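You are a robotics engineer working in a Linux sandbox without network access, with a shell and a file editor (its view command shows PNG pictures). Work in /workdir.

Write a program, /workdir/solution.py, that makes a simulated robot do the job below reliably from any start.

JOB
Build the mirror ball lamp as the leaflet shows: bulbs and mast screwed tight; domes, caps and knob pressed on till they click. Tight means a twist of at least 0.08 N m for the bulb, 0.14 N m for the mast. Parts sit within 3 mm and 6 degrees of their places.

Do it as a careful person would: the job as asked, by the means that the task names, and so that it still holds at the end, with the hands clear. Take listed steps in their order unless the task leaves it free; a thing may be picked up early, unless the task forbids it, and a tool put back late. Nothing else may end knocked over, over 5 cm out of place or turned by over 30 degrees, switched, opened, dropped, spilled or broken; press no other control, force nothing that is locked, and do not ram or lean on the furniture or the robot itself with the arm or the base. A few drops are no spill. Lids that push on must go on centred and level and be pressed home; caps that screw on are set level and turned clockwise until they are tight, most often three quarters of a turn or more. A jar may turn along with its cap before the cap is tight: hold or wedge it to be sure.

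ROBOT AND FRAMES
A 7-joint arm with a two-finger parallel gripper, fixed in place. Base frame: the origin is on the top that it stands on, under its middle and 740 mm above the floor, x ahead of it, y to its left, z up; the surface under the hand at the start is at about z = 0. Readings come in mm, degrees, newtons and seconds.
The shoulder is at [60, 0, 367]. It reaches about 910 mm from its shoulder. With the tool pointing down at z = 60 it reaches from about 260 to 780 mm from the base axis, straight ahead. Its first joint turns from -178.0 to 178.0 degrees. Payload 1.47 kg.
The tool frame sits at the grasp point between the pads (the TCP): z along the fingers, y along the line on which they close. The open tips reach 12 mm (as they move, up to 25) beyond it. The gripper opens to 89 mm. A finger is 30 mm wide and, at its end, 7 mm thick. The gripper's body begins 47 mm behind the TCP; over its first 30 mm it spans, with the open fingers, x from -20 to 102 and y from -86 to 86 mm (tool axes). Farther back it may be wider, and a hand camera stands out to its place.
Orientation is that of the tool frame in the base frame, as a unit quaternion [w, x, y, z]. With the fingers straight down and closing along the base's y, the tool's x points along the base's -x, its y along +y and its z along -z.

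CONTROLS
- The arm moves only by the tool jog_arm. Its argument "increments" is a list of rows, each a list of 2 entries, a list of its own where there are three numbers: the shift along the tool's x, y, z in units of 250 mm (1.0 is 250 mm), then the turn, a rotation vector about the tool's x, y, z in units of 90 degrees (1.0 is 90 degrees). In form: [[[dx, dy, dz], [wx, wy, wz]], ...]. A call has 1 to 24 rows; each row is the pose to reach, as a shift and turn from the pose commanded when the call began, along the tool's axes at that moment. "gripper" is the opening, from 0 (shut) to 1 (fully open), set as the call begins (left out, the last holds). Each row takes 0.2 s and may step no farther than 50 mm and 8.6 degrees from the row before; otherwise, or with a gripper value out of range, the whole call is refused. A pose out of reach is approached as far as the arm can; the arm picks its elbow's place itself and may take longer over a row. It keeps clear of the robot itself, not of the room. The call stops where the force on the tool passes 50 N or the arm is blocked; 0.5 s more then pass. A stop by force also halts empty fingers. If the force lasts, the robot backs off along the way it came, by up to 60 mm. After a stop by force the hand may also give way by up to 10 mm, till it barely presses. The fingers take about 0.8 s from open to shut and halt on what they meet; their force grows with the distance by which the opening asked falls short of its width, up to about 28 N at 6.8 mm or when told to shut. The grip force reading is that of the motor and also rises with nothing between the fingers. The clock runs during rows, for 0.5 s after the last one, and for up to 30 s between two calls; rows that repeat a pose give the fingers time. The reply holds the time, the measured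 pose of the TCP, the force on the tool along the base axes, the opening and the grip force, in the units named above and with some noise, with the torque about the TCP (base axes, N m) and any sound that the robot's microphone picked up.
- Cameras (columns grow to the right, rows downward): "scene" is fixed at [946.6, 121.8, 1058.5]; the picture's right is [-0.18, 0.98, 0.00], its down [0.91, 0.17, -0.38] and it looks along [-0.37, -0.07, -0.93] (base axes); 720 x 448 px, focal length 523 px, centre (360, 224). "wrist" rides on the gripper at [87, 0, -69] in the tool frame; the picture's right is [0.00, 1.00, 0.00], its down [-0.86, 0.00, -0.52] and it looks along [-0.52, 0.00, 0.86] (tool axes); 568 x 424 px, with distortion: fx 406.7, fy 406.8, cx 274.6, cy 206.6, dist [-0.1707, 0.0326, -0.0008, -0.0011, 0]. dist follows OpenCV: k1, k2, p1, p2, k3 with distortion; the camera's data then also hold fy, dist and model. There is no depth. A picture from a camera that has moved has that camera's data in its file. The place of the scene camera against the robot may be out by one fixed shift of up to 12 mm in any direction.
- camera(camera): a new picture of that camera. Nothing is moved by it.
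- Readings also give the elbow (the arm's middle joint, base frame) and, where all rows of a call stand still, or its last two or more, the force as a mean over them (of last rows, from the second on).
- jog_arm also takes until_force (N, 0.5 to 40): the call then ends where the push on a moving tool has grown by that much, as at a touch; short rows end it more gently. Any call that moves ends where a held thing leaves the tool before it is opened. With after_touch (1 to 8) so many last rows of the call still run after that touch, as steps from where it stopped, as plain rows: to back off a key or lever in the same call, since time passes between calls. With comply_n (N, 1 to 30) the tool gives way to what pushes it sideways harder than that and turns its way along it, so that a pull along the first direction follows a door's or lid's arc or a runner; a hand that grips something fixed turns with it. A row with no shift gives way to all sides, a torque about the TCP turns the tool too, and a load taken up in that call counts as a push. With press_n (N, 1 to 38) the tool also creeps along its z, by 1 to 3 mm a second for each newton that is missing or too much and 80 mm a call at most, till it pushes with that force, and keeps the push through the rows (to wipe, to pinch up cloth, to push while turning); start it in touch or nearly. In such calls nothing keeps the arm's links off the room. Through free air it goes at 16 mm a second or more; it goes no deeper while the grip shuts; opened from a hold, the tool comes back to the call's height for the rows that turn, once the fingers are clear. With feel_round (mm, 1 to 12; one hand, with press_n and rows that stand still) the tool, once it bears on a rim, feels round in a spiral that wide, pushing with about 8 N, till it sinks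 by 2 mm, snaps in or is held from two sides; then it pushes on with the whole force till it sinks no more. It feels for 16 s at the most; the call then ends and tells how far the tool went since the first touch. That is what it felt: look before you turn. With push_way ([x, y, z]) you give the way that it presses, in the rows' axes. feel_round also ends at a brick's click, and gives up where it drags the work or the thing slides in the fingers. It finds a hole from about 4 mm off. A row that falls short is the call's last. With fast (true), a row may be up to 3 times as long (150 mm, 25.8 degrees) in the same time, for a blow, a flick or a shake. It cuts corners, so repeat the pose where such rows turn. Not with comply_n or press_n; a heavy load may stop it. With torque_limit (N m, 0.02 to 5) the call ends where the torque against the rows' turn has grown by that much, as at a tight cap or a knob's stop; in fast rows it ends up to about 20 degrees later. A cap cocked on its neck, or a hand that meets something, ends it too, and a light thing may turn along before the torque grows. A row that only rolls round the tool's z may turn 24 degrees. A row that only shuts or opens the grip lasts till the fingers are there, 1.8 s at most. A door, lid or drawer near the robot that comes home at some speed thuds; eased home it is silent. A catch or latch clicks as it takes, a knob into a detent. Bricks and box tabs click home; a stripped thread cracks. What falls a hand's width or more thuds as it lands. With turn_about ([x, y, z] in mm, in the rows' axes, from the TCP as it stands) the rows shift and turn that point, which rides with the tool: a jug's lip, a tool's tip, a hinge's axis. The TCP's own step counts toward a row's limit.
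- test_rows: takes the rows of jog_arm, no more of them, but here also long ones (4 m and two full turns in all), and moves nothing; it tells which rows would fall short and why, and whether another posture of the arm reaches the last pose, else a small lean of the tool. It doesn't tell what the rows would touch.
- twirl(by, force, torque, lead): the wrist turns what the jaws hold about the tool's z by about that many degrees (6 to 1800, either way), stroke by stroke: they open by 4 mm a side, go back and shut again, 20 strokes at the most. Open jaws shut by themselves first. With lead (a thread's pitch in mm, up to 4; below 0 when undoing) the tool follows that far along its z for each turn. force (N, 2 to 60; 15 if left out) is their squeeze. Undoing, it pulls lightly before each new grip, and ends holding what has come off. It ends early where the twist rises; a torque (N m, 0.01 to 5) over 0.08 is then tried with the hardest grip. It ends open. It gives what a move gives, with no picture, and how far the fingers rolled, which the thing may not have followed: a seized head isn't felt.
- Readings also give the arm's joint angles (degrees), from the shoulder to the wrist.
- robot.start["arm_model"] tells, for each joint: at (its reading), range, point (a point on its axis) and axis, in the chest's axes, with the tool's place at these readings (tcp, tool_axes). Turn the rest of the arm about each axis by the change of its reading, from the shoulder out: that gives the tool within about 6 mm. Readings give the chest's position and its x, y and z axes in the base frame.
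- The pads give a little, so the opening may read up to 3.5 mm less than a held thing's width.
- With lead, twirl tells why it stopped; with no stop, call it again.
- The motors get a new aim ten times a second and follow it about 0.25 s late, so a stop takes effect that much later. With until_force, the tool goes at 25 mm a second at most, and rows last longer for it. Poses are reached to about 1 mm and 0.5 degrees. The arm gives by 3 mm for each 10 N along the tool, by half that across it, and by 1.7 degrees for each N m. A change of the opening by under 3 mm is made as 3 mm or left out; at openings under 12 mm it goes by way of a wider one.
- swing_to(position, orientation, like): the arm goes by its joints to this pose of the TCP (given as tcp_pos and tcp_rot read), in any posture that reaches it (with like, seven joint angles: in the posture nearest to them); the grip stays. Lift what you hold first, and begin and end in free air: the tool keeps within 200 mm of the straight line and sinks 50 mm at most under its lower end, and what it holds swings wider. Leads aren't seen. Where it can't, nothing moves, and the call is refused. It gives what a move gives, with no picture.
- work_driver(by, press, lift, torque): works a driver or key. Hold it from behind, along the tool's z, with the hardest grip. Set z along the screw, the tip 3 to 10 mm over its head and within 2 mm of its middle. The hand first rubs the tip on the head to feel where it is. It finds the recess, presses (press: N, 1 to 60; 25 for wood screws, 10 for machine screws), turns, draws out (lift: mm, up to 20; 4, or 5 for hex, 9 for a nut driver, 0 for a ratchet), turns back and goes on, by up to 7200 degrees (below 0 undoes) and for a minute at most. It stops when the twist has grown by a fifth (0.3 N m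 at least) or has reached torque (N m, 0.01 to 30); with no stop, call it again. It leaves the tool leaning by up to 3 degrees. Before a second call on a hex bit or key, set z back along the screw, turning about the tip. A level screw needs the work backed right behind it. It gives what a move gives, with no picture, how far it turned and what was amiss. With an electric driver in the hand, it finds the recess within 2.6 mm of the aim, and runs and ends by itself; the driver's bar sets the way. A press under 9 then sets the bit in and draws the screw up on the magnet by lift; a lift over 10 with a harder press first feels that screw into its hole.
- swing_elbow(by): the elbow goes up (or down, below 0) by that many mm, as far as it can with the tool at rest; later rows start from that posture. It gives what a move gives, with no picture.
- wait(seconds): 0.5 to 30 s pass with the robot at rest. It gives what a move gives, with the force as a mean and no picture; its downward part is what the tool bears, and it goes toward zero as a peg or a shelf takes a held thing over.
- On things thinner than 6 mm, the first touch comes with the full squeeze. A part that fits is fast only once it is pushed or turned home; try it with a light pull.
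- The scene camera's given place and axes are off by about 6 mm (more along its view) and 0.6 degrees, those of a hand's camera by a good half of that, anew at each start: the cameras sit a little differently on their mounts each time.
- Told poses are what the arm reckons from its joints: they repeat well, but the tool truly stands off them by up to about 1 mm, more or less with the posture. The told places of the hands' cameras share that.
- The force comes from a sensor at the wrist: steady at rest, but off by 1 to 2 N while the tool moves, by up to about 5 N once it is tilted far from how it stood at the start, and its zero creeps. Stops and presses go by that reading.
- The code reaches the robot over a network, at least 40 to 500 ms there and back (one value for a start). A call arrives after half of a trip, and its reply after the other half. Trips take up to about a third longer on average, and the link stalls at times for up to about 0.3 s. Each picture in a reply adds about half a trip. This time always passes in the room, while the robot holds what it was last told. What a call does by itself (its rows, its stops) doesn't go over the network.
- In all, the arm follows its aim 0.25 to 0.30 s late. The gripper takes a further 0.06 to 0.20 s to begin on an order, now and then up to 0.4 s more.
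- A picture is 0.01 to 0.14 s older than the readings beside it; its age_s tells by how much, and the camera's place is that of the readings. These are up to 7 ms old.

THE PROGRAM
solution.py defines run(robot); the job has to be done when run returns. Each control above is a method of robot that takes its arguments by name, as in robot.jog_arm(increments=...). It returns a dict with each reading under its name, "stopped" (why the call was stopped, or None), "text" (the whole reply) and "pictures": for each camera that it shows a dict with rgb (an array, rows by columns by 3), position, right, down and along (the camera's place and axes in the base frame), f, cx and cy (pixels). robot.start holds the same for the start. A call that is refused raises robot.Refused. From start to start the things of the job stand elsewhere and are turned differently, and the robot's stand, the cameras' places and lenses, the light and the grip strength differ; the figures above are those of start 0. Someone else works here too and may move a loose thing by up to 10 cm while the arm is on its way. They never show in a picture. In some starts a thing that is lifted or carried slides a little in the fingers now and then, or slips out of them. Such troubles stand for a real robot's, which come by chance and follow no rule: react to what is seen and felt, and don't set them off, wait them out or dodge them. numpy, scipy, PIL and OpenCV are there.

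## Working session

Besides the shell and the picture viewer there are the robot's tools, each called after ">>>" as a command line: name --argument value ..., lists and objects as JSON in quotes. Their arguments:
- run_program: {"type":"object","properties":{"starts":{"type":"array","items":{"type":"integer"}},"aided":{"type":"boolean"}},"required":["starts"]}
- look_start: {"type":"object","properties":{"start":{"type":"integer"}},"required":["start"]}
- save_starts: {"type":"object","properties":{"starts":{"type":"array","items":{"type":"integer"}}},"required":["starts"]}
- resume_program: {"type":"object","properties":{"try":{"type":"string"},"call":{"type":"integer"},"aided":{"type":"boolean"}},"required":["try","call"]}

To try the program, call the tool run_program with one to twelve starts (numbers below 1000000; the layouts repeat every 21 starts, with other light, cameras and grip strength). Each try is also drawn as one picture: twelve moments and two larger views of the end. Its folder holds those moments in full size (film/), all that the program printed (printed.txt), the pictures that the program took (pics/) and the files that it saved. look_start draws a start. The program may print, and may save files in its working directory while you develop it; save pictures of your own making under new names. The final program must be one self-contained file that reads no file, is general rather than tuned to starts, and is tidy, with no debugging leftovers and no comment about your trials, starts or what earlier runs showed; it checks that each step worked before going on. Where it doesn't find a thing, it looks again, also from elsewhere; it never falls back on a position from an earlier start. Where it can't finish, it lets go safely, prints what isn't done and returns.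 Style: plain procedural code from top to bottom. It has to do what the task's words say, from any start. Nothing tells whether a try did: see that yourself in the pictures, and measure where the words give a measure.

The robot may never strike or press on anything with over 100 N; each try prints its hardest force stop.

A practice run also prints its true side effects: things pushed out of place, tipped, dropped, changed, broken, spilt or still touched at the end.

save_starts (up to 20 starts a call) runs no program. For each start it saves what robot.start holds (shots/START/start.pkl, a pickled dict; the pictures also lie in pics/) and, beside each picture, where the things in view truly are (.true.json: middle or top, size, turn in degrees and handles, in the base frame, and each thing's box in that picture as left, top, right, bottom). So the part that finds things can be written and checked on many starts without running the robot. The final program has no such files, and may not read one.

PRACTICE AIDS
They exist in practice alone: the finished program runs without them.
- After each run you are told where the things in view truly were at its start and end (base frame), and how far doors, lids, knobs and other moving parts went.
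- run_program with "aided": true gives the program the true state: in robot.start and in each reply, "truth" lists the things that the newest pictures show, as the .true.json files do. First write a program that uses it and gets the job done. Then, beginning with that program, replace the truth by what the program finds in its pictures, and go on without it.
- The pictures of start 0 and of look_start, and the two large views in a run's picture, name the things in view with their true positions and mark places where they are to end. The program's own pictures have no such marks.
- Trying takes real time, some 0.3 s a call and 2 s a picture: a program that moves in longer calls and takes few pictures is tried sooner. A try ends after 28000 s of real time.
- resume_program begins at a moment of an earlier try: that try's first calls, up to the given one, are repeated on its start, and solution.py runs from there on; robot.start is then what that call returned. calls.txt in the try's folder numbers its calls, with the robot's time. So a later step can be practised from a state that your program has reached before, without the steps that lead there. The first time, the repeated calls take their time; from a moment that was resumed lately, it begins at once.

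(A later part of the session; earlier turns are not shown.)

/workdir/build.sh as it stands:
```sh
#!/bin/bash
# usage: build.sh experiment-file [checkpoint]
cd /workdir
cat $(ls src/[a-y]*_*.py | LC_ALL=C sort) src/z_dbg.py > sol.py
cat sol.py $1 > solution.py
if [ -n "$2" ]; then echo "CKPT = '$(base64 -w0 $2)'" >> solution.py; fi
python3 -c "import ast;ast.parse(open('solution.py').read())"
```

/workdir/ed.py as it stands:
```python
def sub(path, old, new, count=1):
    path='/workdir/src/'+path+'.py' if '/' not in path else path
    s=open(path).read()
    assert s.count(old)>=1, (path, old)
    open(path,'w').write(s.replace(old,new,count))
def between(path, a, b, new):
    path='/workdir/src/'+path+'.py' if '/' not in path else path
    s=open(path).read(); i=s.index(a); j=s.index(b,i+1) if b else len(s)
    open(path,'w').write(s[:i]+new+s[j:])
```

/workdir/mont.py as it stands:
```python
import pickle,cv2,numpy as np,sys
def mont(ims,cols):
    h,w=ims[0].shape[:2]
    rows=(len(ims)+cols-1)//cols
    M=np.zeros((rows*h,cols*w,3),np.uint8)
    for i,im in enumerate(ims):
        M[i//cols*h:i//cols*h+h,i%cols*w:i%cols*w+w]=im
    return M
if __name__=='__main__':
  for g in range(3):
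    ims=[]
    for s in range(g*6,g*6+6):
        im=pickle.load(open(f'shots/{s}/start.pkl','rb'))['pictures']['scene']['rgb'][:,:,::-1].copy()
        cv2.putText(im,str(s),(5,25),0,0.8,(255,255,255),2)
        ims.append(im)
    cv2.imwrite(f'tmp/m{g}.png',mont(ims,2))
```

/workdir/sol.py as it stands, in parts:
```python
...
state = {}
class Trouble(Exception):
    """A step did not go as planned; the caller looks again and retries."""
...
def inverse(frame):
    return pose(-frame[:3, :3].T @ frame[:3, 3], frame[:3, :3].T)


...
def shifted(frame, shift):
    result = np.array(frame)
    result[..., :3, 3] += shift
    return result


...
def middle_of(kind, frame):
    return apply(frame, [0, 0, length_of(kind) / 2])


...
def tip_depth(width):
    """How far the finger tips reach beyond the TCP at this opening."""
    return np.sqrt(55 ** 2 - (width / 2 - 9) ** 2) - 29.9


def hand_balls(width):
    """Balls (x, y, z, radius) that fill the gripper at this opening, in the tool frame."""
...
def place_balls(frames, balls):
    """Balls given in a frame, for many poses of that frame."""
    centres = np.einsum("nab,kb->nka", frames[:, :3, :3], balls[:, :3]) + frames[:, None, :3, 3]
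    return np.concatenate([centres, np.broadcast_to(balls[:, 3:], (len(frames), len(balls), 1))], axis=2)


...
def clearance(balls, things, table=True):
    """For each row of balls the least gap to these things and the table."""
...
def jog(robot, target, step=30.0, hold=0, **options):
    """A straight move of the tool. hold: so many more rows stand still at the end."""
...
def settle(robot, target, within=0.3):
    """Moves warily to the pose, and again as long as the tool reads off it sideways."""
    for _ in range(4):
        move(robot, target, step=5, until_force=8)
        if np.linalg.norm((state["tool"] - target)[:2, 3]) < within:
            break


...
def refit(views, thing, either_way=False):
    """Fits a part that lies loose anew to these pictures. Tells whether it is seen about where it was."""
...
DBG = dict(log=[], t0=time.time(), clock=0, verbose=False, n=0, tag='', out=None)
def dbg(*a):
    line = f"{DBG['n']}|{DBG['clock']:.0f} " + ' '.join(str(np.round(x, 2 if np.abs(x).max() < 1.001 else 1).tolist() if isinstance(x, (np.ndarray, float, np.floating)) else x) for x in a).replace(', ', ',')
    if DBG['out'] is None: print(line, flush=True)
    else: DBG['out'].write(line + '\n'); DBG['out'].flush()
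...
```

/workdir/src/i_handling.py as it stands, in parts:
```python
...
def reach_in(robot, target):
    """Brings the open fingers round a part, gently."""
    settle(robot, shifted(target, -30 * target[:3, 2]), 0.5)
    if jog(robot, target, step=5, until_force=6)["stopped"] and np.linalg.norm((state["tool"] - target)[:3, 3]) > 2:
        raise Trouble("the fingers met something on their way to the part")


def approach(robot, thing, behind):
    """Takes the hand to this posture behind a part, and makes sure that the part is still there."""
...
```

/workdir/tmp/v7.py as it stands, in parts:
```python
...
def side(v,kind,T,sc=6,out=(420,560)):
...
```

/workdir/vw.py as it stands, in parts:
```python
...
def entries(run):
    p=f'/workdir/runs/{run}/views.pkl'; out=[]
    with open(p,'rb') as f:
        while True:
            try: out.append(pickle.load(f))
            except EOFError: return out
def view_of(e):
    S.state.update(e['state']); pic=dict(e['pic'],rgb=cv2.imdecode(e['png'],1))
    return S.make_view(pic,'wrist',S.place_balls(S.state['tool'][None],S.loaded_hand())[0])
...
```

```bash
cd /workdir; export PYTHONPATH=.:$PYTHONPATH; cat vw2.py; cat vw.py; cat src/ib_raking.py; grep -n "RACK" src/*.py | head -20
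```

```text
"""vw2.py run:n run:n ... -> tmp/o.png (small)"""
import sys,cv2
from vw import entries
from mont import mont
ims=[]; C={}
for a in sys.argv[1:]:
    run,n=a.split(':'); 
    if run not in C: C={run:entries(run)}
    e=min(C[run],key=lambda e:abs(e['n']-int(n)))
    im=cv2.imdecode(e['png'],1)[:,:,::-1].copy(); cv2.putText(im,f"{run[9:]}:{e['n']} {e['tag']}",(5,20),0,.7,(0,255,255),2); ims.append(cv2.resize(im,None,fx=.75,fy=.75,interpolation=cv2.INTER_AREA))
cv2.imwrite('tmp/o.png',mont(ims,min(3,len(ims))))
"""view saved views: vw.py run [tag-substring ...] -> tmp/o.png"""
import sys,pickle,numpy as np,cv2,glob
import sol as S
from mont import mont
def entries(run):
    p=f'/workdir/runs/{run}/views.pkl'; out=[]
    with open(p,'rb') as f:
        while True:
            try: out.append(pickle.load(f))
            except EOFError: return out
def view_of(e):
    S.state.update(e['state']); pic=dict(e['pic'],rgb=cv2.imdecode(e['png'],1))
    return S.make_view(pic,'wrist',S.place_balls(S.state['tool'][None],S.loaded_hand())[0])
if __name__=='__main__':
    E=entries(sys.argv[1]); ims=[]
    for e in E:
        if any(t in e['tag'] or t==str(e['n']) for t in sys.argv[2:]):
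            im=cv2.imdecode(e['png'],1)[:,:,::-1].copy(); cv2.putText(im,f"{e['n']} {e['tag']}",(5,20),0,.6,(0,255,255),2); ims.append(im)
    cv2.imwrite('tmp/o.png',mont(ims,min(3,len(ims))))
    print(len(ims))
# ---------------------------------------------------------------- making parts easier to take

EASY = 12.0  # A part whose best grasp costs more than this is first moved to a better place.
# Distances from the base's axis: up to which a part has room to roll and still be reached,
# up to which the fingers get round it with ease, and from which they no longer do at all.
AT_HAND, WITHIN_REACH, OUT_OF_REACH = 780.0, 850.0, 925.0


def distance_out(thing):
    return np.linalg.norm(middle_of(thing["kind"], thing["pose"])[:2])


def cheapest(plans):
    """The first plan that is plainly good, or else the best of them all."""
    best = NO_PLAN
    for plan in plans:
        best = min(best, plan, key=lambda candidate: candidate["cost"])
        if best["cost"] < 8:
            break
    return best


def righted_places(thing):
    """Places at which a part stands; for one that is upside down, places close above which it is let go on its side."""
    return places_on_table(thing, 90) if thing["pose"][2, 2] > -0.7 else shifted(places_on_table(thing, 0), UP * 5)


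def rearrange(robot, things, limit, easy=EASY):
    """Moves one of these parts to a free spot, turning it toward upright if it can. Tells whether there was a way."""
    plan = cheapest(plan_grasp(thing, righted_places(thing), LIFT, grip) for thing in things
                    if "mouth" in PARTS[thing["kind"]] for grip in grip_zones(thing))
    if plan["cost"] > easy:
        plan = min(plan, cheapest(plan_pinch(thing) for thing in things), key=lambda candidate: candidate["cost"])
    dbg('rearrange', plan_text(plan), 'places' in plan or DBG.get('pinch'))  # DBG
    if plan["cost"] >= limit:
        return False
    take(robot, plan)
    put_down(robot, plan["places"]) if "places" in plan else put_aside(robot)
    return True


def take_rake(robot, mast):
    """Takes the mast by its nut, with its rod pointing ahead of the fingers."""
    grips, slants, costs = grips_of("mast", MAST_NUT)
    ahead = np.isin(np.abs(slants), (130, 140, 150))
    for _ in range(3):
        if mast["pose"] is None:
            find_part(robot, mast)
        plans = rate_grasps(mast, grips[ahead], grip_width("mast", MAST_NUT))
        totals = costs[ahead] + [plan["cost"] for plan in plans]
        dbg('rake', plan_text(plans[totals.argmin()]), totals.min())  # DBG
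        if np.isfinite(totals.min()):
            return take(robot, plans[totals.argmin()])
        plan = plan_pinch(mast)
        if plan is NO_PLAN:
            break
        take(robot, plan)
        places = places_on_table(mast, resting_rises("mast", False)[0])
        put_down(robot, places[angle_between(places[:, :3, 2], places[:, :3, 3]) < 100])
    raise Trouble("there is no way to take the mast as a rake")


def sweeps(thing):
    """Poses of the mast with its rod low behind a part, and for each the way in which it sweeps the part nearer."""
    middle = middle_of(thing["kind"], thing["pose"]) * [1, 1, 0]
    body = place_balls(thing["pose"][None], part_balls(thing["kind"]))[0]
    places, ways = [], []
    for side, yaw, dip in itertools.product((-1, 1), range(12, 80, 6), (10, 18, 26)):
        along = turn(UP, side * yaw) @ unit(middle)
        way, axis = side * np.cross(UP, along), unit(along - UP * np.tan(np.radians(dip)))
        tip = middle + along * (24 - dip / 3) + UP * 5 - way * (((middle - body[:, :3]) @ way + body[:, 3]).max() + 12)
        places.append(pose(tip - axis * length_of("mast"), axes_from(axis)))
        ways.append(way)
    return spun(places, 10), np.repeat(ways, 36, axis=0)


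def plan_sweep(thing):
    """The best stroke of the held mast: its first pose, its shift, where the part ends, and the posture above it."""
    places, ways = sweeps(thing)
    tools, middle = places @ inverse(state["in_hand"]), middle_of(thing["kind"], thing["pose"])
    joints, costs = rate(tools, state["width"], state["width"], obstacles(), LIFT)
    usable = np.flatnonzero(np.isfinite(costs))
    if not len(usable):
        raise Trouble(f"the {thing['kind']} lies too far off")
    tools, ways, lengths = tools[usable], ways[usable], np.zeros(len(usable))
    for length in range(20, 200, 20):
        moved = np.concatenate([place_balls(shifted(tools, ways * length), loaded_hand()),
                                place_balls(shifted(np.tile(thing["pose"], (len(ways), 1, 1)), ways * length),
                                            part_balls(thing["kind"]))], axis=1)
        before = np.linalg.norm((middle + ways * (length - 40))[:, :2], axis=1)
        lengths[(lengths == length - 20) & (before > WITHIN_REACH - 30) & over_table(middle + ways * length, 10)
                & (clearance(moved, obstacles([thing]), table=False) > 4)] = length
    ends = middle + ways * (lengths[:, None] - 12)
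    totals = costs[usable] + np.maximum(np.linalg.norm(ends[:, :2], axis=1), WITHIN_REACH - 30) / 4 + lengths / 40
    best = totals.argmin()
    dbg('sweep', len(usable), 'cost', costs[usable][best], 'yaw', angle_between(ways[best], middle * [1, 1, 0]) - 90, 'length', lengths[best], 'from', distance_out(thing), 'to', np.linalg.norm(ends[best, :2]), 'tilt', angle_between(tools[best, :3, 2], -UP), 'roll', tools[best, 2, 1], joints[usable[best], 0])  # DBG
    return places[usable[best]], ways[best] * lengths[best], ends[best], joints[usable[best], 1]


def rake_in(robot, thing):
    """Sweeps a part that lies out of reach nearer with the rod of the mast."""
    take_rake(robot, loose("mast")[0])
    for _ in range(4):
        place, shift, end, above = plan_sweep(thing)
        travel(robot, above)
        DBG['tag'] = 'rake'  # DBG
        refit_held(take_view(robot))
        target = aim(place)
        try:
            move(robot, shifted(target, UP * 35), step=10)
            move(robot, target, step=5, until_force=8)
            move(robot, shifted(target, shift), step=8, until_force=8)
        finally:
            lose(thing)
            thing["near"] = end
            jog(robot, shifted(state["tool"], LIFT - unit(shift) * 8), step=10)
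        find_part(robot, thing)
        if distance_out(thing) < WITHIN_REACH:
            break
    put_aside(robot)


def bring_near(robot, thing):
    """Brings a part in from the edge of reach, while the mast is still free to rake for it."""
    if thing["pose"] is None:
        find_part(robot, thing)
    for _ in range(2):
        if distance_out(thing) < AT_HAND:
            return
        reachable = distance_out(thing) < OUT_OF_REACH
        if reachable and not thing["ends_known"]:
            inspect(robot, thing)
        dbg('near', thing['kind'], distance_out(thing))  # DBG
        if not (reachable and rearrange(robot, [thing], 2 * EASY)) and distance_out(thing) > WITHIN_REACH:
            rake_in(robot, thing)


def clear_round(robot, thing):
    """Moves one of the loose parts that crowd this one out of the way. Tells whether there was a way."""
    body = place_balls(thing["pose"][None], part_balls(thing["kind"]))
    return rearrange(robot, [other for other in loose() if other["pose"] is not None and other is not thing
                             and not other["racked"] and clearance(body, [other], table=False)[0] < 45], np.inf)


src/b_parts.py:51:RACK_HOLES = [(-61 - 58.0 * i, 0) for i in range(4)]
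src/b_parts.py:52:RACK_MIDDLE, RACK_HALF, RACK_TOP = -117.5, (142.5, 25.0), 18.0
src/b_parts.py:54:FLOORS = {"lamp": PLATE_TOP, "rack": RACK_TOP}  # What else than the table a part may fall on.
src/c_room.py:27:        return to_box(points, (RACK_MIDDLE, 0, 0), (*RACK_HALF, RACK_TOP))
src/c_room.py:43:    return {"lamp": ([0, 0, 20], 150), "rack": ([RACK_MIDDLE, 0, 0], 146), "leaflet": ([0, 100, 130], 270)}[kind]
src/d_pictures.py:143:        return [block((RACK_MIDDLE, 0), RACK_HALF, RACK_TOP)]
src/d_pictures.py:223:        corners = np.array([(-1, -1), (1, -1), (1, 1), (-1, 1)]) * RACK_HALF + [RACK_MIDDLE, 0]
src/d_pictures.py:224:        lines = [polygon(np.c_[corners, [RACK_TOP] * 4], spacing * 2)]
src/d_pictures.py:225:        lines += [circle((x, y, RACK_TOP), 7.6, int(60 / spacing)) for x, y in RACK_HOLES]
src/d_pictures.py:226:        inner = (lines[0][0] - [RACK_MIDDLE, 0, 0]) * [0.95, 0.7, 1] + [RACK_MIDDLE, 0, 0]
src/e_finding.py:15:        rims = [("wood", RACK_TOP, polygon(corners * [RACK_HALF[0] + more, RACK_HALF[1] + more, 0], 18)[0]
src/e_finding.py:16:                 + [RACK_MIDDLE, 0, 0], weight) for more, weight in ((-6, 1), (6, -1))]
src/e_finding.py:17:        holes = np.c_[RACK_HOLES, np.zeros(4)]
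src/e_finding.py:18:        return rims + [("hole", RACK_TOP, holes, 0.6), ("hole", RACK_TOP, holes + [29, 0, 0], -0.6)]
src/e_finding.py:79:        places += [(frame @ pose([2 * RACK_MIDDLE, 0, 0], turn(UP, 180)), marks) for frame, marks in places]
```

```bash
cd /workdir; export PYTHONPATH=.:$PYTHONPATH; python3 vw2.py 045_start181:367 045_start181:398 045_start181:415 045_start181:462 045_start181:497 045_start181:515
```

```text
(no output)
```

View /workdir/tmp/o.png

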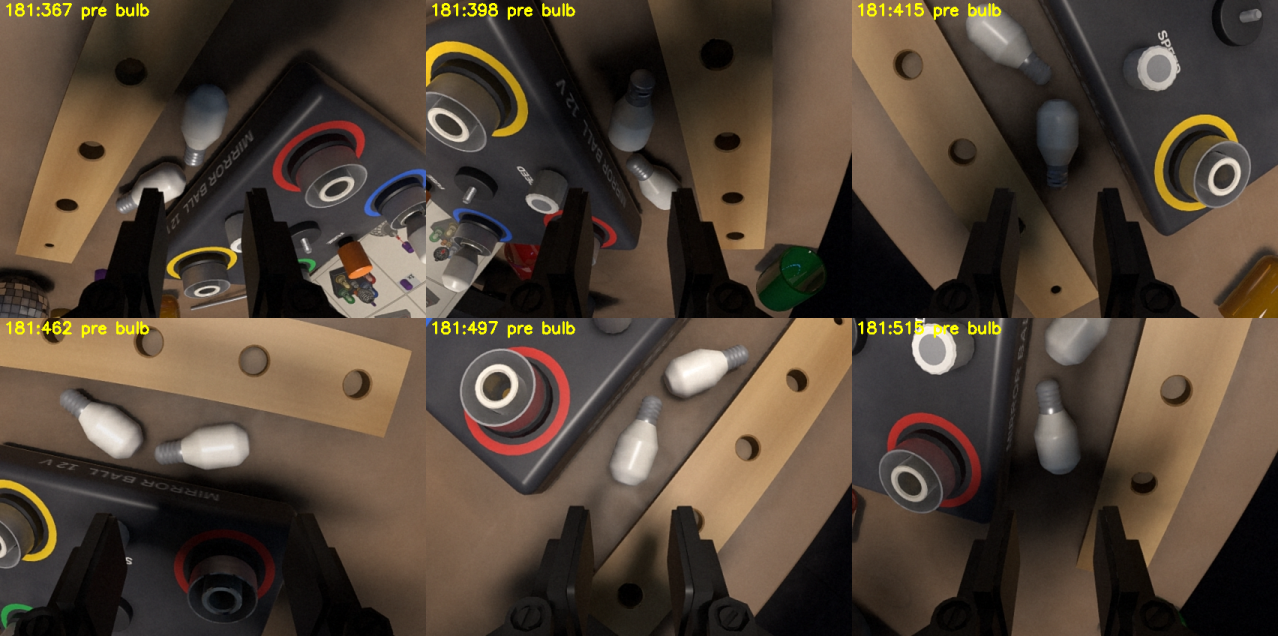

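```bash
cd /workdir; export PYTHONPATH=.:$PYTHONPATH; cat src/a_head.py | sed -n 1,88p; grep -n "def hand_balls" -A22 src/c_arm.py; grep -n "reach_in" src/*.py; cat src/z_dbg.py
```

```text
"""Builds the mirror ball lamp in the order of its leaflet.

Every part is a body of revolution. It is found by matching its outline in the pictures, stood upright where it lies,
taken from above, measured again between the fingers, and set on the lamp by sight and by feel.
Lengths are in mm, angles in degrees, forces in newtons. A pose is a 4 x 4 matrix.
"""
import functools
import itertools
import math

import cv2
import numpy as np
from scipy.sparse.csgraph import dijkstra
from scipy.spatial import ConvexHull
from scipy.spatial.transform import Rotation

UP = np.array([0.0, 0.0, 1.0])

# What the program knows about the robot and the room at the moment.
state = {}


class Trouble(Exception):
    """A step did not go as planned; the caller looks again and retries."""


# ---------------------------------------------------------------- geometry

def unit(v):
    v = np.asarray(v, float)
    return v / np.sqrt((v * v).sum(axis=-1, keepdims=True) + 1e-24)


def turn(axis, degrees):
    return Rotation.from_rotvec(unit(axis) * np.radians(degrees)).as_matrix()


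def heading(degrees):
    return np.array([np.cos(np.radians(degrees)), np.sin(np.radians(degrees)), 0.0])


def pose(position, axes=np.eye(3)):
    result = np.eye(4)
    result[:3, :3], result[:3, 3] = axes, position
    return result


def axes_from(z, x=None):
    """Axes with this z, and an x as near to the given one as can be."""
    z = unit(z)
    if x is None:
        x = UP if abs(z[2]) < 0.7 else heading(0)
    x = unit(x - z * (x @ z))
    return np.array([x, z[[1, 2, 0]] * x[[2, 0, 1]] - z[[2, 0, 1]] * x[[1, 2, 0]], z]).T


def inverse(frame):
    return pose(-frame[:3, :3].T @ frame[:3, 3], frame[:3, :3].T)


def apply(frame, points):
    return np.asarray(points, float) @ frame[:3, :3].T + frame[:3, 3]


def shifted(frame, shift):
    result = np.array(frame)
    result[..., :3, 3] += shift
    return result


def angle_between(a, b):
    return np.degrees(np.arccos(np.clip(np.sum(unit(a) * unit(b), axis=-1), -1, 1)))


def turn_vector(axes):
    return np.degrees(Rotation.from_matrix(axes).as_rotvec())


def turn_matrix(vector):
    return Rotation.from_rotvec(np.radians(vector)).as_matrix()


def swing_onto(a, b):
    """The shortest turn that takes direction a to direction b."""
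    axis = np.cross(unit(a), unit(b))
    return turn(axis, angle_between(a, b)) if np.linalg.norm(axis) > 1e-9 else np.eye(3)


97:def hand_balls(width):
98-    """Balls (x, y, z, radius) that fill the gripper at this opening, in the tool frame."""
99-    tip, half = tip_depth(width), width / 2
100-    finger = [(x, half + 3.7, tip - 3.7, 3.9) for x in (-11.5, -6, 0, 6, 11.5)]
101-    finger += [(x, half + 4.2, tip - 11, 4.6) for x in (-11, -4, 4, 11)]
102-    finger += [(x, half + 6.5, tip - depth, 7) for x in (-9, 0, 9) for depth in (21, 32)]
103-    finger += [(x, half + 9, tip - 47, 11) for x in (-5, 5)]
104-    finger += [(0, half + 22, tip - 60, 11), (0, half + 31, tip - 78, 12), (0, half / 2 + 38, -82, 12)]
105-    body = [(0, y, -68, 23) for y in (9, 30)] + [(x, y, -95, 25) for x in (-5, 5) for y in (10, 28)]
106-    body += [(0, 13, -127, 37), (0, 44, -166, 13)] + [(-44, 7, z, 14) for z in (-92, -112)]
107-    one_side = np.array(finger + body, float)
108-    camera = [(92, 0, -79, 20), (68, 0, -100, 11), (50, 0, -113, 11)]
109-    return np.vstack([one_side, one_side * [1, -1, 1, 1], camera])
110-
111-
112-def place_balls(frames, balls):
113-    """Balls given in a frame, for many poses of that frame."""
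114-    centres = np.einsum("nab,kb->nka", frames[:, :3, :3], balls[:, :3]) + frames[:, None, :3, 3]
115-    return np.concatenate([centres, np.broadcast_to(balls[:, 3:], (len(frames), len(balls), 1))], axis=2)
116-
117-
118-def arm_balls(joints):
119-    frames, balls = link_frames(joints), state["link_balls"]
src/i_handling.py:106:def reach_in(robot, target):
src/i_handling.py:141:        reach_in(robot, target)
src/j_building.py:162:        reach_in(robot, thing["pose"] @ grasps[best])
import pickle, time, os, base64
DBG = dict(log=[], t0=time.time(), clock=0, verbose=False, n=0, tag='', out=None)
def dbg(*a):
    line = f"{DBG['n']}|{DBG['clock']:.0f} " + ' '.join(str(np.round(x, 2 if np.abs(x).max() < 1.001 else 1).tolist() if isinstance(x, (np.ndarray, float, np.floating)) else x) for x in a).replace(', ', ',')
    if DBG['out'] is None: print(line, flush=True)
    else: DBG['out'].write(line + '\n'); DBG['out'].flush()
def dbg_reply(reply):
    DBG['clock'] = reply['clock']
    extra = {k: (v.split(';')[0].replace('the force on the tool changed by as much as was asked', 'touch').replace('stopped in ', '') if k == 'stopped' else v) for k, v in reply.items() if k not in ('text', 'clock', 'tcp_pos', 'tcp_rot', 'ft_force', 'ft_torque', 'width', 'grasp_force', 'joint angles', 'elbow', "joints allow a turn about the tool's z of", 'chest position', 'chest axes', 'truth', 'pictures', 'arm_model', 'mean force', 'stops so far') and v is not None and not k.startswith('stopped in')}
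    if extra or DBG['verbose']:
        dbg('   .', 'z', reply['tcp_pos'][2], 'F', reply['ft_force'], 'T', reply['ft_torque'], 'w', reply['width'], extra or '')
def dbg_picture(picture):
    if DBG['out'] is None: return
    e = dict(pic={k: v for k, v in picture.items() if k != 'rgb'}, png=cv2.imencode('.png', picture['rgb'])[1], tool=state['tool'], width=state['width'], joints=state['joints'], tag=DBG['tag'], n=DBG['n'], state=dbg_state(), truth=DBG.get('truth'))
    with open('views.pkl', 'ab') as f: pickle.dump(e, f)
def dbg_state():
    return dict(state)
def dbg_checkpoint(name):
    if DBG['out'] is None: return
    dbg('checkpoint', name)
    pickle.dump((DBG['n'], dbg_state()), open(f"ckpt_{DBG['n']}.pkl", 'wb'))
class Counting:
    def __init__(self, robot):
        self.robot, self.start, self.Refused = robot, robot.start, robot.Refused
        DBG['out'] = open('dbg.txt', 'w')
    def __getattr__(self, name):
        def call(**k):
            DBG['n'] += 1
            r = getattr(self.robot, name)(**k)
            if 'truth' in r: DBG['truth'] = r['truth']
            DBG['text'] = r.get('text')
            return r
        return call
def dbg_restore(robot):
    if 'CKPT' not in globals(): return False
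    DBG['n'], saved = pickle.loads(base64.b64decode(CKPT))
    state.update(saved)
    if 'empty_view' not in state:
        state['empty_view'] = dict(lens=np.array([[406.7, 0, 274.6], [0, 406.8, 206.6], [0, 0, 1]]), dist=[-0.17, 0.03, 0, 0, 0], hidden=np.pad(np.zeros((250, 508), bool), ((30, 144), (30, 30)), constant_values=1))
    for t in state['things']: t.setdefault('match', 0.7); t.setdefault('missed_at', []); t.setdefault('ends_known', not ('dome' in t['kind'] and t['pose'] is not None and abs(t['pose'][2, 2]) < .03))
    state.setdefault('swung', False)
    if 'STOP' in globals(): del STEPS[STOP:]
    return True
def dbg_truth(spot, within=30):
    to_lamp = inverse(state['lamp']['pose'])
    dbg('truth', [(t['name'], np.round(apply(to_lamp, t['centre']), 1).tolist(), t['tilt'], t['foot_top_z']) for t in DBG.get('truth', []) if np.hypot(*apply(to_lamp, t['centre'])[:2] - spot) < within and t['name'] not in ('lamp base', 'reflector')])
def foot():
    return apply(inverse(state['lamp']['pose']), (state['tool'] @ state['in_hand'])[:3, 3])
def thing_of(kind, i=0):
    return [t for t in state['things'] if t['kind'] == kind and t['seat'] is None][i]
def plan_text(plan):
    if 'thing' not in plan: return 'NONE'
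    g = plan['grip']; tool = plan['thing']['pose'] @ plan['grasp']
    slant = np.degrees(np.arctan2(-g[0, 2], -g[2, 2]))
    return 'c%.1f/sl%.0f/tilt%.0f/o%.0f' % (plan['cost'], slant, angle_between(tool[:3, 2], -UP), plan['opening'] - plan['width'])
def dbg_error(kind, frame):
    name = {'knob': 'speed knob', 'top cap': 'tip cap', 'ball': 'mirror ball'}.get(kind, kind)
    extra = length_of(kind) / 2
    c = [(np.array(t['centre']) - apply(frame, UP * extra), t['tilt']) for t in DBG.get('truth', []) if t['name'] == name]
    if not c: return '-'
    d, tilt = min(c, key=lambda a: np.linalg.norm(a[0]))
    return f"{np.round(d, 1).tolist()} tilt {tilt}/{angle_between(frame[:3, 2], UP):.0f}"
```

```bash
cd /workdir; export PYTHONPATH=.:$PYTHONPATH; cat > tmp/t_tight2.py <<'EOF'
import sys,numpy as np, sol as S
from vw import entries, view_of
S.dbg=lambda *a:None
print(S.PLATE_TOP,S.PLATE_HALF,S.tip_depth(30))
E=entries('045_start181')
for n,z in ((367,38),(384,37.5),(398,39.9),(415,37.7),(430,35.3),(446,39.6),(462,61.3),(497,None),(515,None)):
    e=[e for e in E if e['n']==n][0]; v=view_of(e)
    tool=S.state['tool']; c=tool[:3,3]+80*tool[:3,2]
    t=min([t for t in S.state['things'] if t['kind']=='bulb' and t['pose'] is not None],key=lambda t:np.linalg.norm(S.middle_of('bulb',t['pose'])-c))
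    planned=S.shifted(tool,80*tool[:3,2]); g=S.inverse(t['pose'])@planned
    S.refit([v],t); new=t['pose']@g
    hb=S.hand_balls(S.state['width'])
    out=[]
    T=new if z is None else S.shifted(new,new[:3,2]*(z-new[2,3])/new[2,2])
    B=S.place_balls(S.shifted(T,2*T[:3,2])[None],hb)[0]
    for o in (S.state['rack'],S.state['lamp'],t):
        g=S.clearance(B[:,None],[o],table=False); i=g.argmin()
        out.append((round(float(g[i]),1),np.round(hb[i],1).tolist(),round(float(B[i,2]-B[i,3]),1)))
    print(n,'target z %.1f'%new[2,3],z,out)
EOF
./build.sh empty.py >/dev/null; python3 tmp/t_tight2.py
```

```text
40.3 (110, 95) 24.77174773134658
367 target z 35.9 38 [(2.3, [11.0, -19.4, 13.7, 4.6], 12.6), (-0.4, [-11.5, 18.9, 21.0, 3.9], 17.3), (0.3, [6.0, -18.9, 21.0, 3.9], 7.3)]
384 target z 35.1 37.5 [(1.1, [-11.0, 19.4, 13.7, 4.6], 11.8), (1.0, [11.5, -18.9, 21.0, 3.9], 17.9), (1.4, [-11.5, -18.9, 21.0, 3.9], 12.0)]
398 target z 35.8 39.9 [(1.5, [11.0, 19.4, 13.7, 4.6], 13.8), (1.3, [-9.0, -21.7, 3.7, 7.0], 34.0), (1.1, [6.0, 18.9, 21.0, 3.9], 9.3)]
415 target z 35.3 37.7 [(1.0, [-11.0, -19.4, 13.7, 4.6], 11.6), (1.1, [11.5, 18.9, 21.0, 3.9], 19.1), (2.1, [-6.0, -18.9, 21.0, 3.9], 7.2)]
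430 target z 33.2 35.3 [(1.8, [-11.0, 19.4, 13.7, 4.6], 13.7), (1.2, [-9.0, -21.7, 3.7, 7.0], 21.8), (-0.3, [6.0, -18.9, 21.0, 3.9], 9.3)]
446 target z 34.4 39.6 [(0.9, [11.0, -19.4, 13.7, 4.6], 16.1), (2.7, [-9.0, 21.7, 3.7, 7.0], 30.7), (1.1, [0.0, 18.9, 21.0, 3.9], 16.1)]
462 target z 32.5 61.3 [(27.6, [11.5, 35.3, 16.5, 3.9], 40.2), (0.1, [-11.5, -35.3, 16.5, 3.9], 38.2), (19.1, [0.0, 35.3, 16.5, 3.9], 38.1)]
497 target z 34.8 None [(1.2, [-9.0, 21.7, 3.7, 7.0], 17.9), (0.7, [11.5, -18.9, 21.0, 3.9], 17.8), (-0.7, [0.0, 18.9, 21.0, 3.9], 11.3)]
515 target z 33.8 None [(-0.2, [-9.0, 21.7, 3.7, 7.0], 16.7), (1.8, [9.0, -21.7, 3.7, 7.0], 25.7), (0.6, [6.0, -18.9, 21.0, 3.9], 11.1)]
```

```bash
cd /workdir; export PYTHONPATH=.:$PYTHONPATH; cat build.sh; echo ---; cat exp.py | head -20; echo ---; cat empty.py; ls runs/045_start181 | head -60; grep -n "checkpoint" runs/045_start181/dbg.txt | head -30
```

```text
#!/bin/bash
# usage: build.sh experiment-file [checkpoint]
cd /workdir
cat $(ls src/[a-y]*_*.py | LC_ALL=C sort) src/z_dbg.py > sol.py
cat sol.py $1 > solution.py
if [ -n "$2" ]; then echo "CKPT = '$(base64 -w0 $2)'" >> solution.py; fi
python3 -c "import ast;ast.parse(open('solution.py').read())"
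---
real_run = run
def run(robot):
    global Counting, dbg_restore
    robot = Counting(robot); dbg_restore(robot); note(robot.start)
    ball = loose('ball')[0]
    places = places_on_table(ball, -10)
    plan = plan_grasp(ball, places, LIFT)
    dbg('exp', plan_text(plan))
    take(robot, plan)
    put_down(robot, plan['places'])
    lose(ball)
    start = note(robot.wait(seconds=3))
    robot.start = start
    Counting = lambda r: r
    dbg_restore = lambda r: True
    real_run(robot)
---
calls.txt
ckpt_1029.pkl
ckpt_1064.pkl
ckpt_1101.pkl
ckpt_1140.pkl
ckpt_133.pkl
ckpt_162.pkl
ckpt_194.pkl
ckpt_222.pkl
ckpt_249.pkl
ckpt_282.pkl
ckpt_31.pkl
ckpt_317.pkl
ckpt_364.pkl
ckpt_373.pkl
ckpt_387.pkl
ckpt_404.pkl
ckpt_419.pkl
ckpt_435.pkl
ckpt_451.pkl
ckpt_465.pkl
ckpt_486.pkl
ckpt_504.pkl
ckpt_57.pkl
ckpt_582.pkl
ckpt_617.pkl
ckpt_659.pkl
ckpt_765.pkl
ckpt_820.pkl
ckpt_883.pkl
ckpt_932.pkl
ckpt_95.pkl
ckpt_951.pkl
dbg.txt
film
film.png
pics
printed.txt
solution.py
views.pkl
17:31|58 checkpoint before 0 fuse
28:57|127 checkpoint before 1 knob
42:95|185 checkpoint before 2 fuse cap
56:133|245 checkpoint before 3 reflector
67:162|294 checkpoint before 4 reflector
78:194|344 checkpoint before 5 reflector
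89:222|391 checkpoint before 6 reflector
100:249|432 checkpoint before 7 bulb
115:282|558 checkpoint before 8 bulb
127:317|646 checkpoint trouble
142:364|778 checkpoint before 9 bulb
148:373|824 checkpoint trouble
157:387|880 checkpoint trouble
166:404|940 checkpoint trouble
175:419|998 checkpoint trouble
184:435|1056 checkpoint trouble
193:451|1114 checkpoint trouble
202:465|1167 checkpoint trouble
212:486|1235 checkpoint trouble
221:504|1298 checkpoint trouble
247:582|1510 checkpoint before 10 bulb
259:617|1590 checkpoint trouble
274:659|1714 checkpoint before 11 mast
312:765|1949 checkpoint before 12 blue dome
329:820|2037 checkpoint before 13 green dome
346:883|2141 checkpoint before 14 yellow dome
363:932|2218 checkpoint before 15 red dome
370:951|2278 checkpoint trouble
397:1029|2428 checkpoint before 16 collar
407:1064|2482 checkpoint before 17 ball
```

```bash
cd /workdir; export PYTHONPATH=.:$PYTHONPATH; python3 - <<'EOF'
from ed import *
between('i_handling.py','def reach_in(robot, target):','def approach(','''def reach_in(robot, target):
    """Brings the open fingers round a part, gently. If they meet something, they try a little to either side."""
    back = 30
    for aside in (0, 1.2, -1.2):
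        goal = shifted(target, aside * target[:3, 1])
        settle(robot, shifted(goal, -back * goal[:3, 2]), 0.5)
        stopped = jog(robot, goal, step=5, until_force=6)["stopped"]
        short = np.linalg.norm((state["tool"] - goal)[:3, 3])
        if not stopped or short <= 2:
            return
        dbg('met', aside, 'short', short)  # DBG
        back = min(short + 6, 30)
    raise Trouble("the fingers met something on their way to the part")


''')
EOF
sed -n 100,125p src/i_handling.py; tail -30 runs/043_start170/dbg.txt | cut -c1-160; cat runs/043_start170/printed.txt | tail -8; grep -n "def find_part" -A48 src/g_looking.py
```

```text
def draw_back(robot):
    jog(robot, shifted(state["tool"], -BACK * state["tool"][:3, 2]), step=15)


def reach_in(robot, target):
    """Brings the open fingers round a part, gently."""
    settle(robot, shifted(target, -30 * target[:3, 2]), 0.5)
    if jog(robot, target, step=5, until_force=6)["stopped"] and np.linalg.norm((state["tool"] - target)[:3, 3]) > 2:
        raise Trouble("the fingers met something on their way to the part")


def approach(robot, thing, behind):
    """Takes the hand to this posture behind a part, and makes sure that the part is still there."""
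    travel(robot, behind)
    before, tool = thing["pose"], state["tool"]
    DBG['tag'] = 'pre ' + thing['kind']  # DBG
    if thing["seat"] is not None:
        check_seated(robot, thing)
    elif thing["racked"]:
        if not refit_rack(take_view(robot), thing):
            find_rack(robot)
            raise Trouble("the fuse is not where it was")
    elif not refit([take_view(robot)], thing):
        inspect(robot, thing)
1659|3412 close bulb 0.3 [471.4,80.2,53.8] err -
1659|3412 assign bulb [0.4] [495.0,304.9,63.8] err -
1664|3418 close bulb 0.23 [495.0,305.9,63.5] err -
1696|3475 assign blue dome [0.55]
1696|3475 assign green dome [0.7]
1696|3475 assign yellow dome [0.67]
1696|3475 assign red dome [0.65]
1696|3475 assign ball [0.7,0.2]
1696|3475 assign collar [0.9]
1696|3475 assign top cap [0.95,0.25]
1696|3475 assign mast [0.55,0.1]
1696|3475 assign bulb [0.4,0.4]
1696|3475 assign bulb [0.4] [336.8,-396.8,13.5] err -
1701|3504 close bulb 0.24 [339.2,-399.8,13.5] err -
1701|3504 assign bulb [0.4] [377.7,-356.5,13.5] err -
1705|3510 close bulb 0.11 [380.0,-361.1,13.5] err -
1705|3510 assign bulb [0.37] [783.1,52.4,21.9] err -
1709|3516 close bulb 0.2 [784.3,48.0,22.6] err -
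1709|3516 assign bulb [0.21] [518.2,-214.9,31.5] err -
1709|3516 assign bulb [0.16] [481.5,-229.4,44.7] err -
1709|3516 assign bulb [0.15] [513.1,-198.5,43.6] err -
1709|3516 found bulb 0.39 [588.5,190.5,69.4] err -
1709|3516 ===== bulb NONE 618.6
1709|3516 rearrange c6.2/sl140/tilt13/o14 (0,0,14,np.float64(25.6),0.0)
1712|3524 refit bulb [-3.6,-1.5,0.8] turn 3.5 score 0.15 of 0.39 err -
1717|3531 refit bulb [-0.5,0.2,2.3] turn 1.7 score 0.4 of 0.39 err -
1723|3543 grip bulb 0.0 expected 25.6 F [1.3,-1.6,0.3]
1725|3547 TROUBLE the fingers did not close on the bulb
1725|3547 checkpoint trouble
1725|3547 checkpoint end
bulb: the bulb is not to be seen
bulb: the bulb is not to be seen
bulb: the fingers did not close on the bulb
bulb: the fingers did not close on the bulb
bulb: the bulb is not to be seen
bulb: the bulb is not to be seen
bulb: the fingers did not close on the bulb
Not done: bulb, mast, blue dome, green dome, yellow dome, red dome, collar, ball, top cap
267:def find_part(robot, thing):
268-    """Finds a part whose place is not known. The finds are looked at closely, till one of them is convincing."""
269-    kind, fair = thing["kind"], PARTS[thing["kind"]].get("faint", 0.5)
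270-    fits = [(None, fair - 0.05 * thing["doubts"])]
271-    for frame, score in (find for finds in searches(robot, thing) for find in finds[:3]):
272-        dbg('assign', kind, [round(float(score), 2)], middle_of(kind, frame), 'err', dbg_error(kind, frame))  # DBG
273-        if score > 0.75 * fits[0][1] and np.linalg.norm(frame[:2, 3]) < 1050:
274-            DBG['tag'] = 'find ' + kind  # DBG
275-            fits.append(fit_loose(look_closely(robot, middle_of(kind, frame)), thing, frame, True))
276-            dbg('close', kind, fits[-1][1], middle_of(kind, fits[-1][0]), 'err', dbg_error(kind, fits[-1][0]))  # DBG
277-            if fits[-1][1] > fair + 0.12:
278-                break
279-    frame, score = max(fits, key=lambda fit: fit[1])
280-    if frame is None:
281-        thing.update(near=None, doubts=min(thing["doubts"] + 1, 3))
282-        raise Trouble(f"the {kind} is not to be seen")
283-    dbg('found', kind, score, middle_of(kind, frame), 'err', dbg_error(kind, frame))  # DBG
284-    thing.update(pose=frame, match=min(score, 0.75), ends_known=False)
285-    tell_ends(robot, thing)
286-
287-
288-def refit_lamp(view, guess=None):
289-    """Fits the lamp anew to this picture. Tells whether it is seen about where it was; None if too little shows."""
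290-    before = state["lamp"]["pose"]
291-    set_lamp(before if guess is None else guess)
292-    hidden = view["hidden"] | silhouettes(view, [thing for thing in obstacles() if thing["kind"] in PARTS])
293-    fitted, fits = state["lamp"]["pose"], []
294-    for reach in (3, 10, 10):
295-        pivot = pose(apply(fitted, UP * PLATE_TOP))
296-        fitted = fit_pose([view], "lamp", fitted, [3, 3, 1, 0.15, 0.15, 1], pivot, reach, [hidden])
297-        fits.append((*likeness(view, "lamp", fitted, hidden)[::2], fitted))
298-        if fits[-1][0] > 0.8:
299-            break
300-    edges, share, fitted = max(fits, key=lambda fit: fit[0])
301-    dbg('lamp', (fitted - before)[:3, 3], 'edges', edges, 'share', share, len(fits))  # DBG
302-    seen = None if share < 0.04 else bool(edges > 0.6)
303-    set_lamp(fitted if seen else before)
304-    return seen
305-
306-
307-def find_lamp(robot):
308-    """Looks at the lamp, and for it if it is gone, till a fresh picture bears its place out. Gives the pictures."""
309-    views, guess = [], state["lamp"]["pose"]
310-    for _ in range(5):
311-        views.append(look_at(robot, apply(guess, UP * PLATE_TOP), 380, (0, 20), views))
312-        if refit_lamp(views[-1], guess):
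313-            return views
314-        guess = locate_big(views, "lamp")[0]
315-    raise Trouble("the lamp is not to be seen")Traceback (most recent call last):
  File "<stdin>", line 2, in <module>
  File "/workdir/ed.py", line 8, in between
    s=open(path).read(); i=s.index(a); j=s.index(b,i+1) if b else len(s)
      ~~~~^^^^^^
FileNotFoundError: [Errno 2] No such file or directory: '/workdir/src/i_handling.py.py'
```

```bash
cd /workdir; export PYTHONPATH=.:$PYTHONPATH; python3 - <<'EOF'
from ed import *
between('i_handling','def reach_in(robot, target):','def approach(','''def reach_in(robot, target):
    """Brings the open fingers round a part, gently. If they meet something, they try a little to either side."""
    back = 30
    for aside in (0, 1.2, -1.2):
        goal = shifted(target, aside * target[:3, 1])
        settle(robot, shifted(goal, -back * goal[:3, 2]), 0.5)
        stopped = jog(robot, goal, step=5, until_force=6)["stopped"]
        short = np.linalg.norm((state["tool"] - goal)[:3, 3])
        if not stopped or short <= 2:
            return
        dbg('met', aside, 'short', short)  # DBG
        back = min(short + 6, 30)
    raise Trouble("the fingers met something on their way to the part")


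''')
EOF
echo "STOP = 11" > tmp/stop11.py; ./build.sh tmp/stop11.py runs/045_start181/ckpt_364.pkl; sed -n 360,366p runs/045_start181/calls.txt | cut -c1-200
```

```text
360 712.0 s jog_arm
361 714.1 s jog_arm
362 775.9 s twirl
363 778.0 s jog_arm
364 778.2 s camera
365 809.6 s jog_arm
366 812.3 s swing_to
```

>>> resume_program --try "045_start181" --call 364

```text
start 181: the program ran to its end; ended at 1193 s after 156 calls; force stops 0; side effects: none; picture: runs/046_start181/film.png
truly, at the start (base frame, mm): lamp base middle [424.0, 141.0, 33.0], turned 45.0 degrees; reflector middle [286.0, -245.0, 8.0], turned -50.0 degrees; reflector middle [326.0, 12.0, 8.0], turned -83.0 degrees; reflector middle [577.0, -41.0, 8.0], turned -51.0 degrees; reflector middle [391.0, -93.0, 8.0], turned -157.0 degrees; fuse middle [629.0, 99.0, 21.0], turned 45.0 degrees; collar middle [744.0, 289.0, 7.0], turned 100.0 degrees; mirror ball middle [730.0, 176.0, 45.0], turned -56.0 degrees; bulb middle [479.0, 26.0, 13.0], turned 158.0 degrees; red dome middle [246.0, 66.0, 25.0], turned -157.0 degrees; bulb middle [571.0, 114.0, 13.0], turned 111.0 degrees; yellow dome middle [613.0, 298.0, 25.0], turned 160.0 degrees; bulb middle [529.0, 69.0, 13.0], turned 112.0 degrees; green dome middle [435.0, -169.0, 25.0], turned -154.0 degrees; bulb middle [566.0, 228.0, 13.0], turned 15.0 degrees; blue dome middle [197.0, -227.0, 25.0], turned 25.0 degrees
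truly, at the end (base frame, mm): lamp base middle [424.0, 141.0, 33.0], turned 45.0 degrees; reflector middle [335.0, 131.0, 56.0], turned 55.0 degrees; reflector middle [512.0, 151.0, 56.0], turned -129.0 degrees; reflector middle [412.0, 53.0, 56.0], turned -67.0 degrees; reflector middle [435.0, 229.0, 56.0], turned -67.0 degrees; collar middle [744.0, 289.0, 7.0], turned 100.0 degrees; mirror ball middle [730.0, 176.0, 45.0], turned -56.0 degrees; bulb middle [512.0, 151.0, 77.0], turned 175.0 degrees; red dome middle [246.0, 66.0, 25.0], turned -157.0 degrees; bulb middle [435.0, 229.0, 77.0], turned -106.0 degrees; yellow dome middle [613.0, 298.0, 25.0], turned 160.0 degrees; bulb middle [413.0, 53.0, 77.0], turned -160.0 degrees; green dome middle [435.0, -169.0, 25.0], turned -154.0 degrees; bulb middle [335.0, 131.0, 77.0], turned -104.0 degrees; blue dome middle [197.0, -227.0, 25.0], turned 25.0 degrees; fuse cap middle [376.0, 189.0, 62.0], turned 61.0 degrees
The lamp is built.
```

```bash
cd /workdir; grep -E "met|TROUBLE|rearrange|grip|=====" runs/046_start181/dbg.txt | cut -c1-160
```

```text
364|778 ===== bulb NONE 532.7
364|778 rearrange c11.0/sl80/tilt17/o5 (10,0,5,np.float64(25.6),0.0)
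369|818 met 0 short 3.1
372|822 met 1.2 short 5.6
379|831 grip bulb 27.1 expected 25.6 F [-1.0,0.8,3.0]
400|862 ===== bulb c4.8/sl70/tilt22/o18 532.7
410|879 grip bulb 26.0 expected 25.6 F [-0.7,0.1,-0.7]
445|989 ===== bulb NONE 532.7
445|989 rearrange c10.7/sl90/tilt40/o14 (8,2.5,14,57.8,0.0)
453|1024 grip bulb 58.0 expected 57.8 F [-0.2,-2.4,-0.7]
475|1056 ===== bulb c6.0/sl70/tilt22/o18 360.5
482|1071 grip bulb 25.5 expected 25.6 F [-0.7,0.0,0.6]
```

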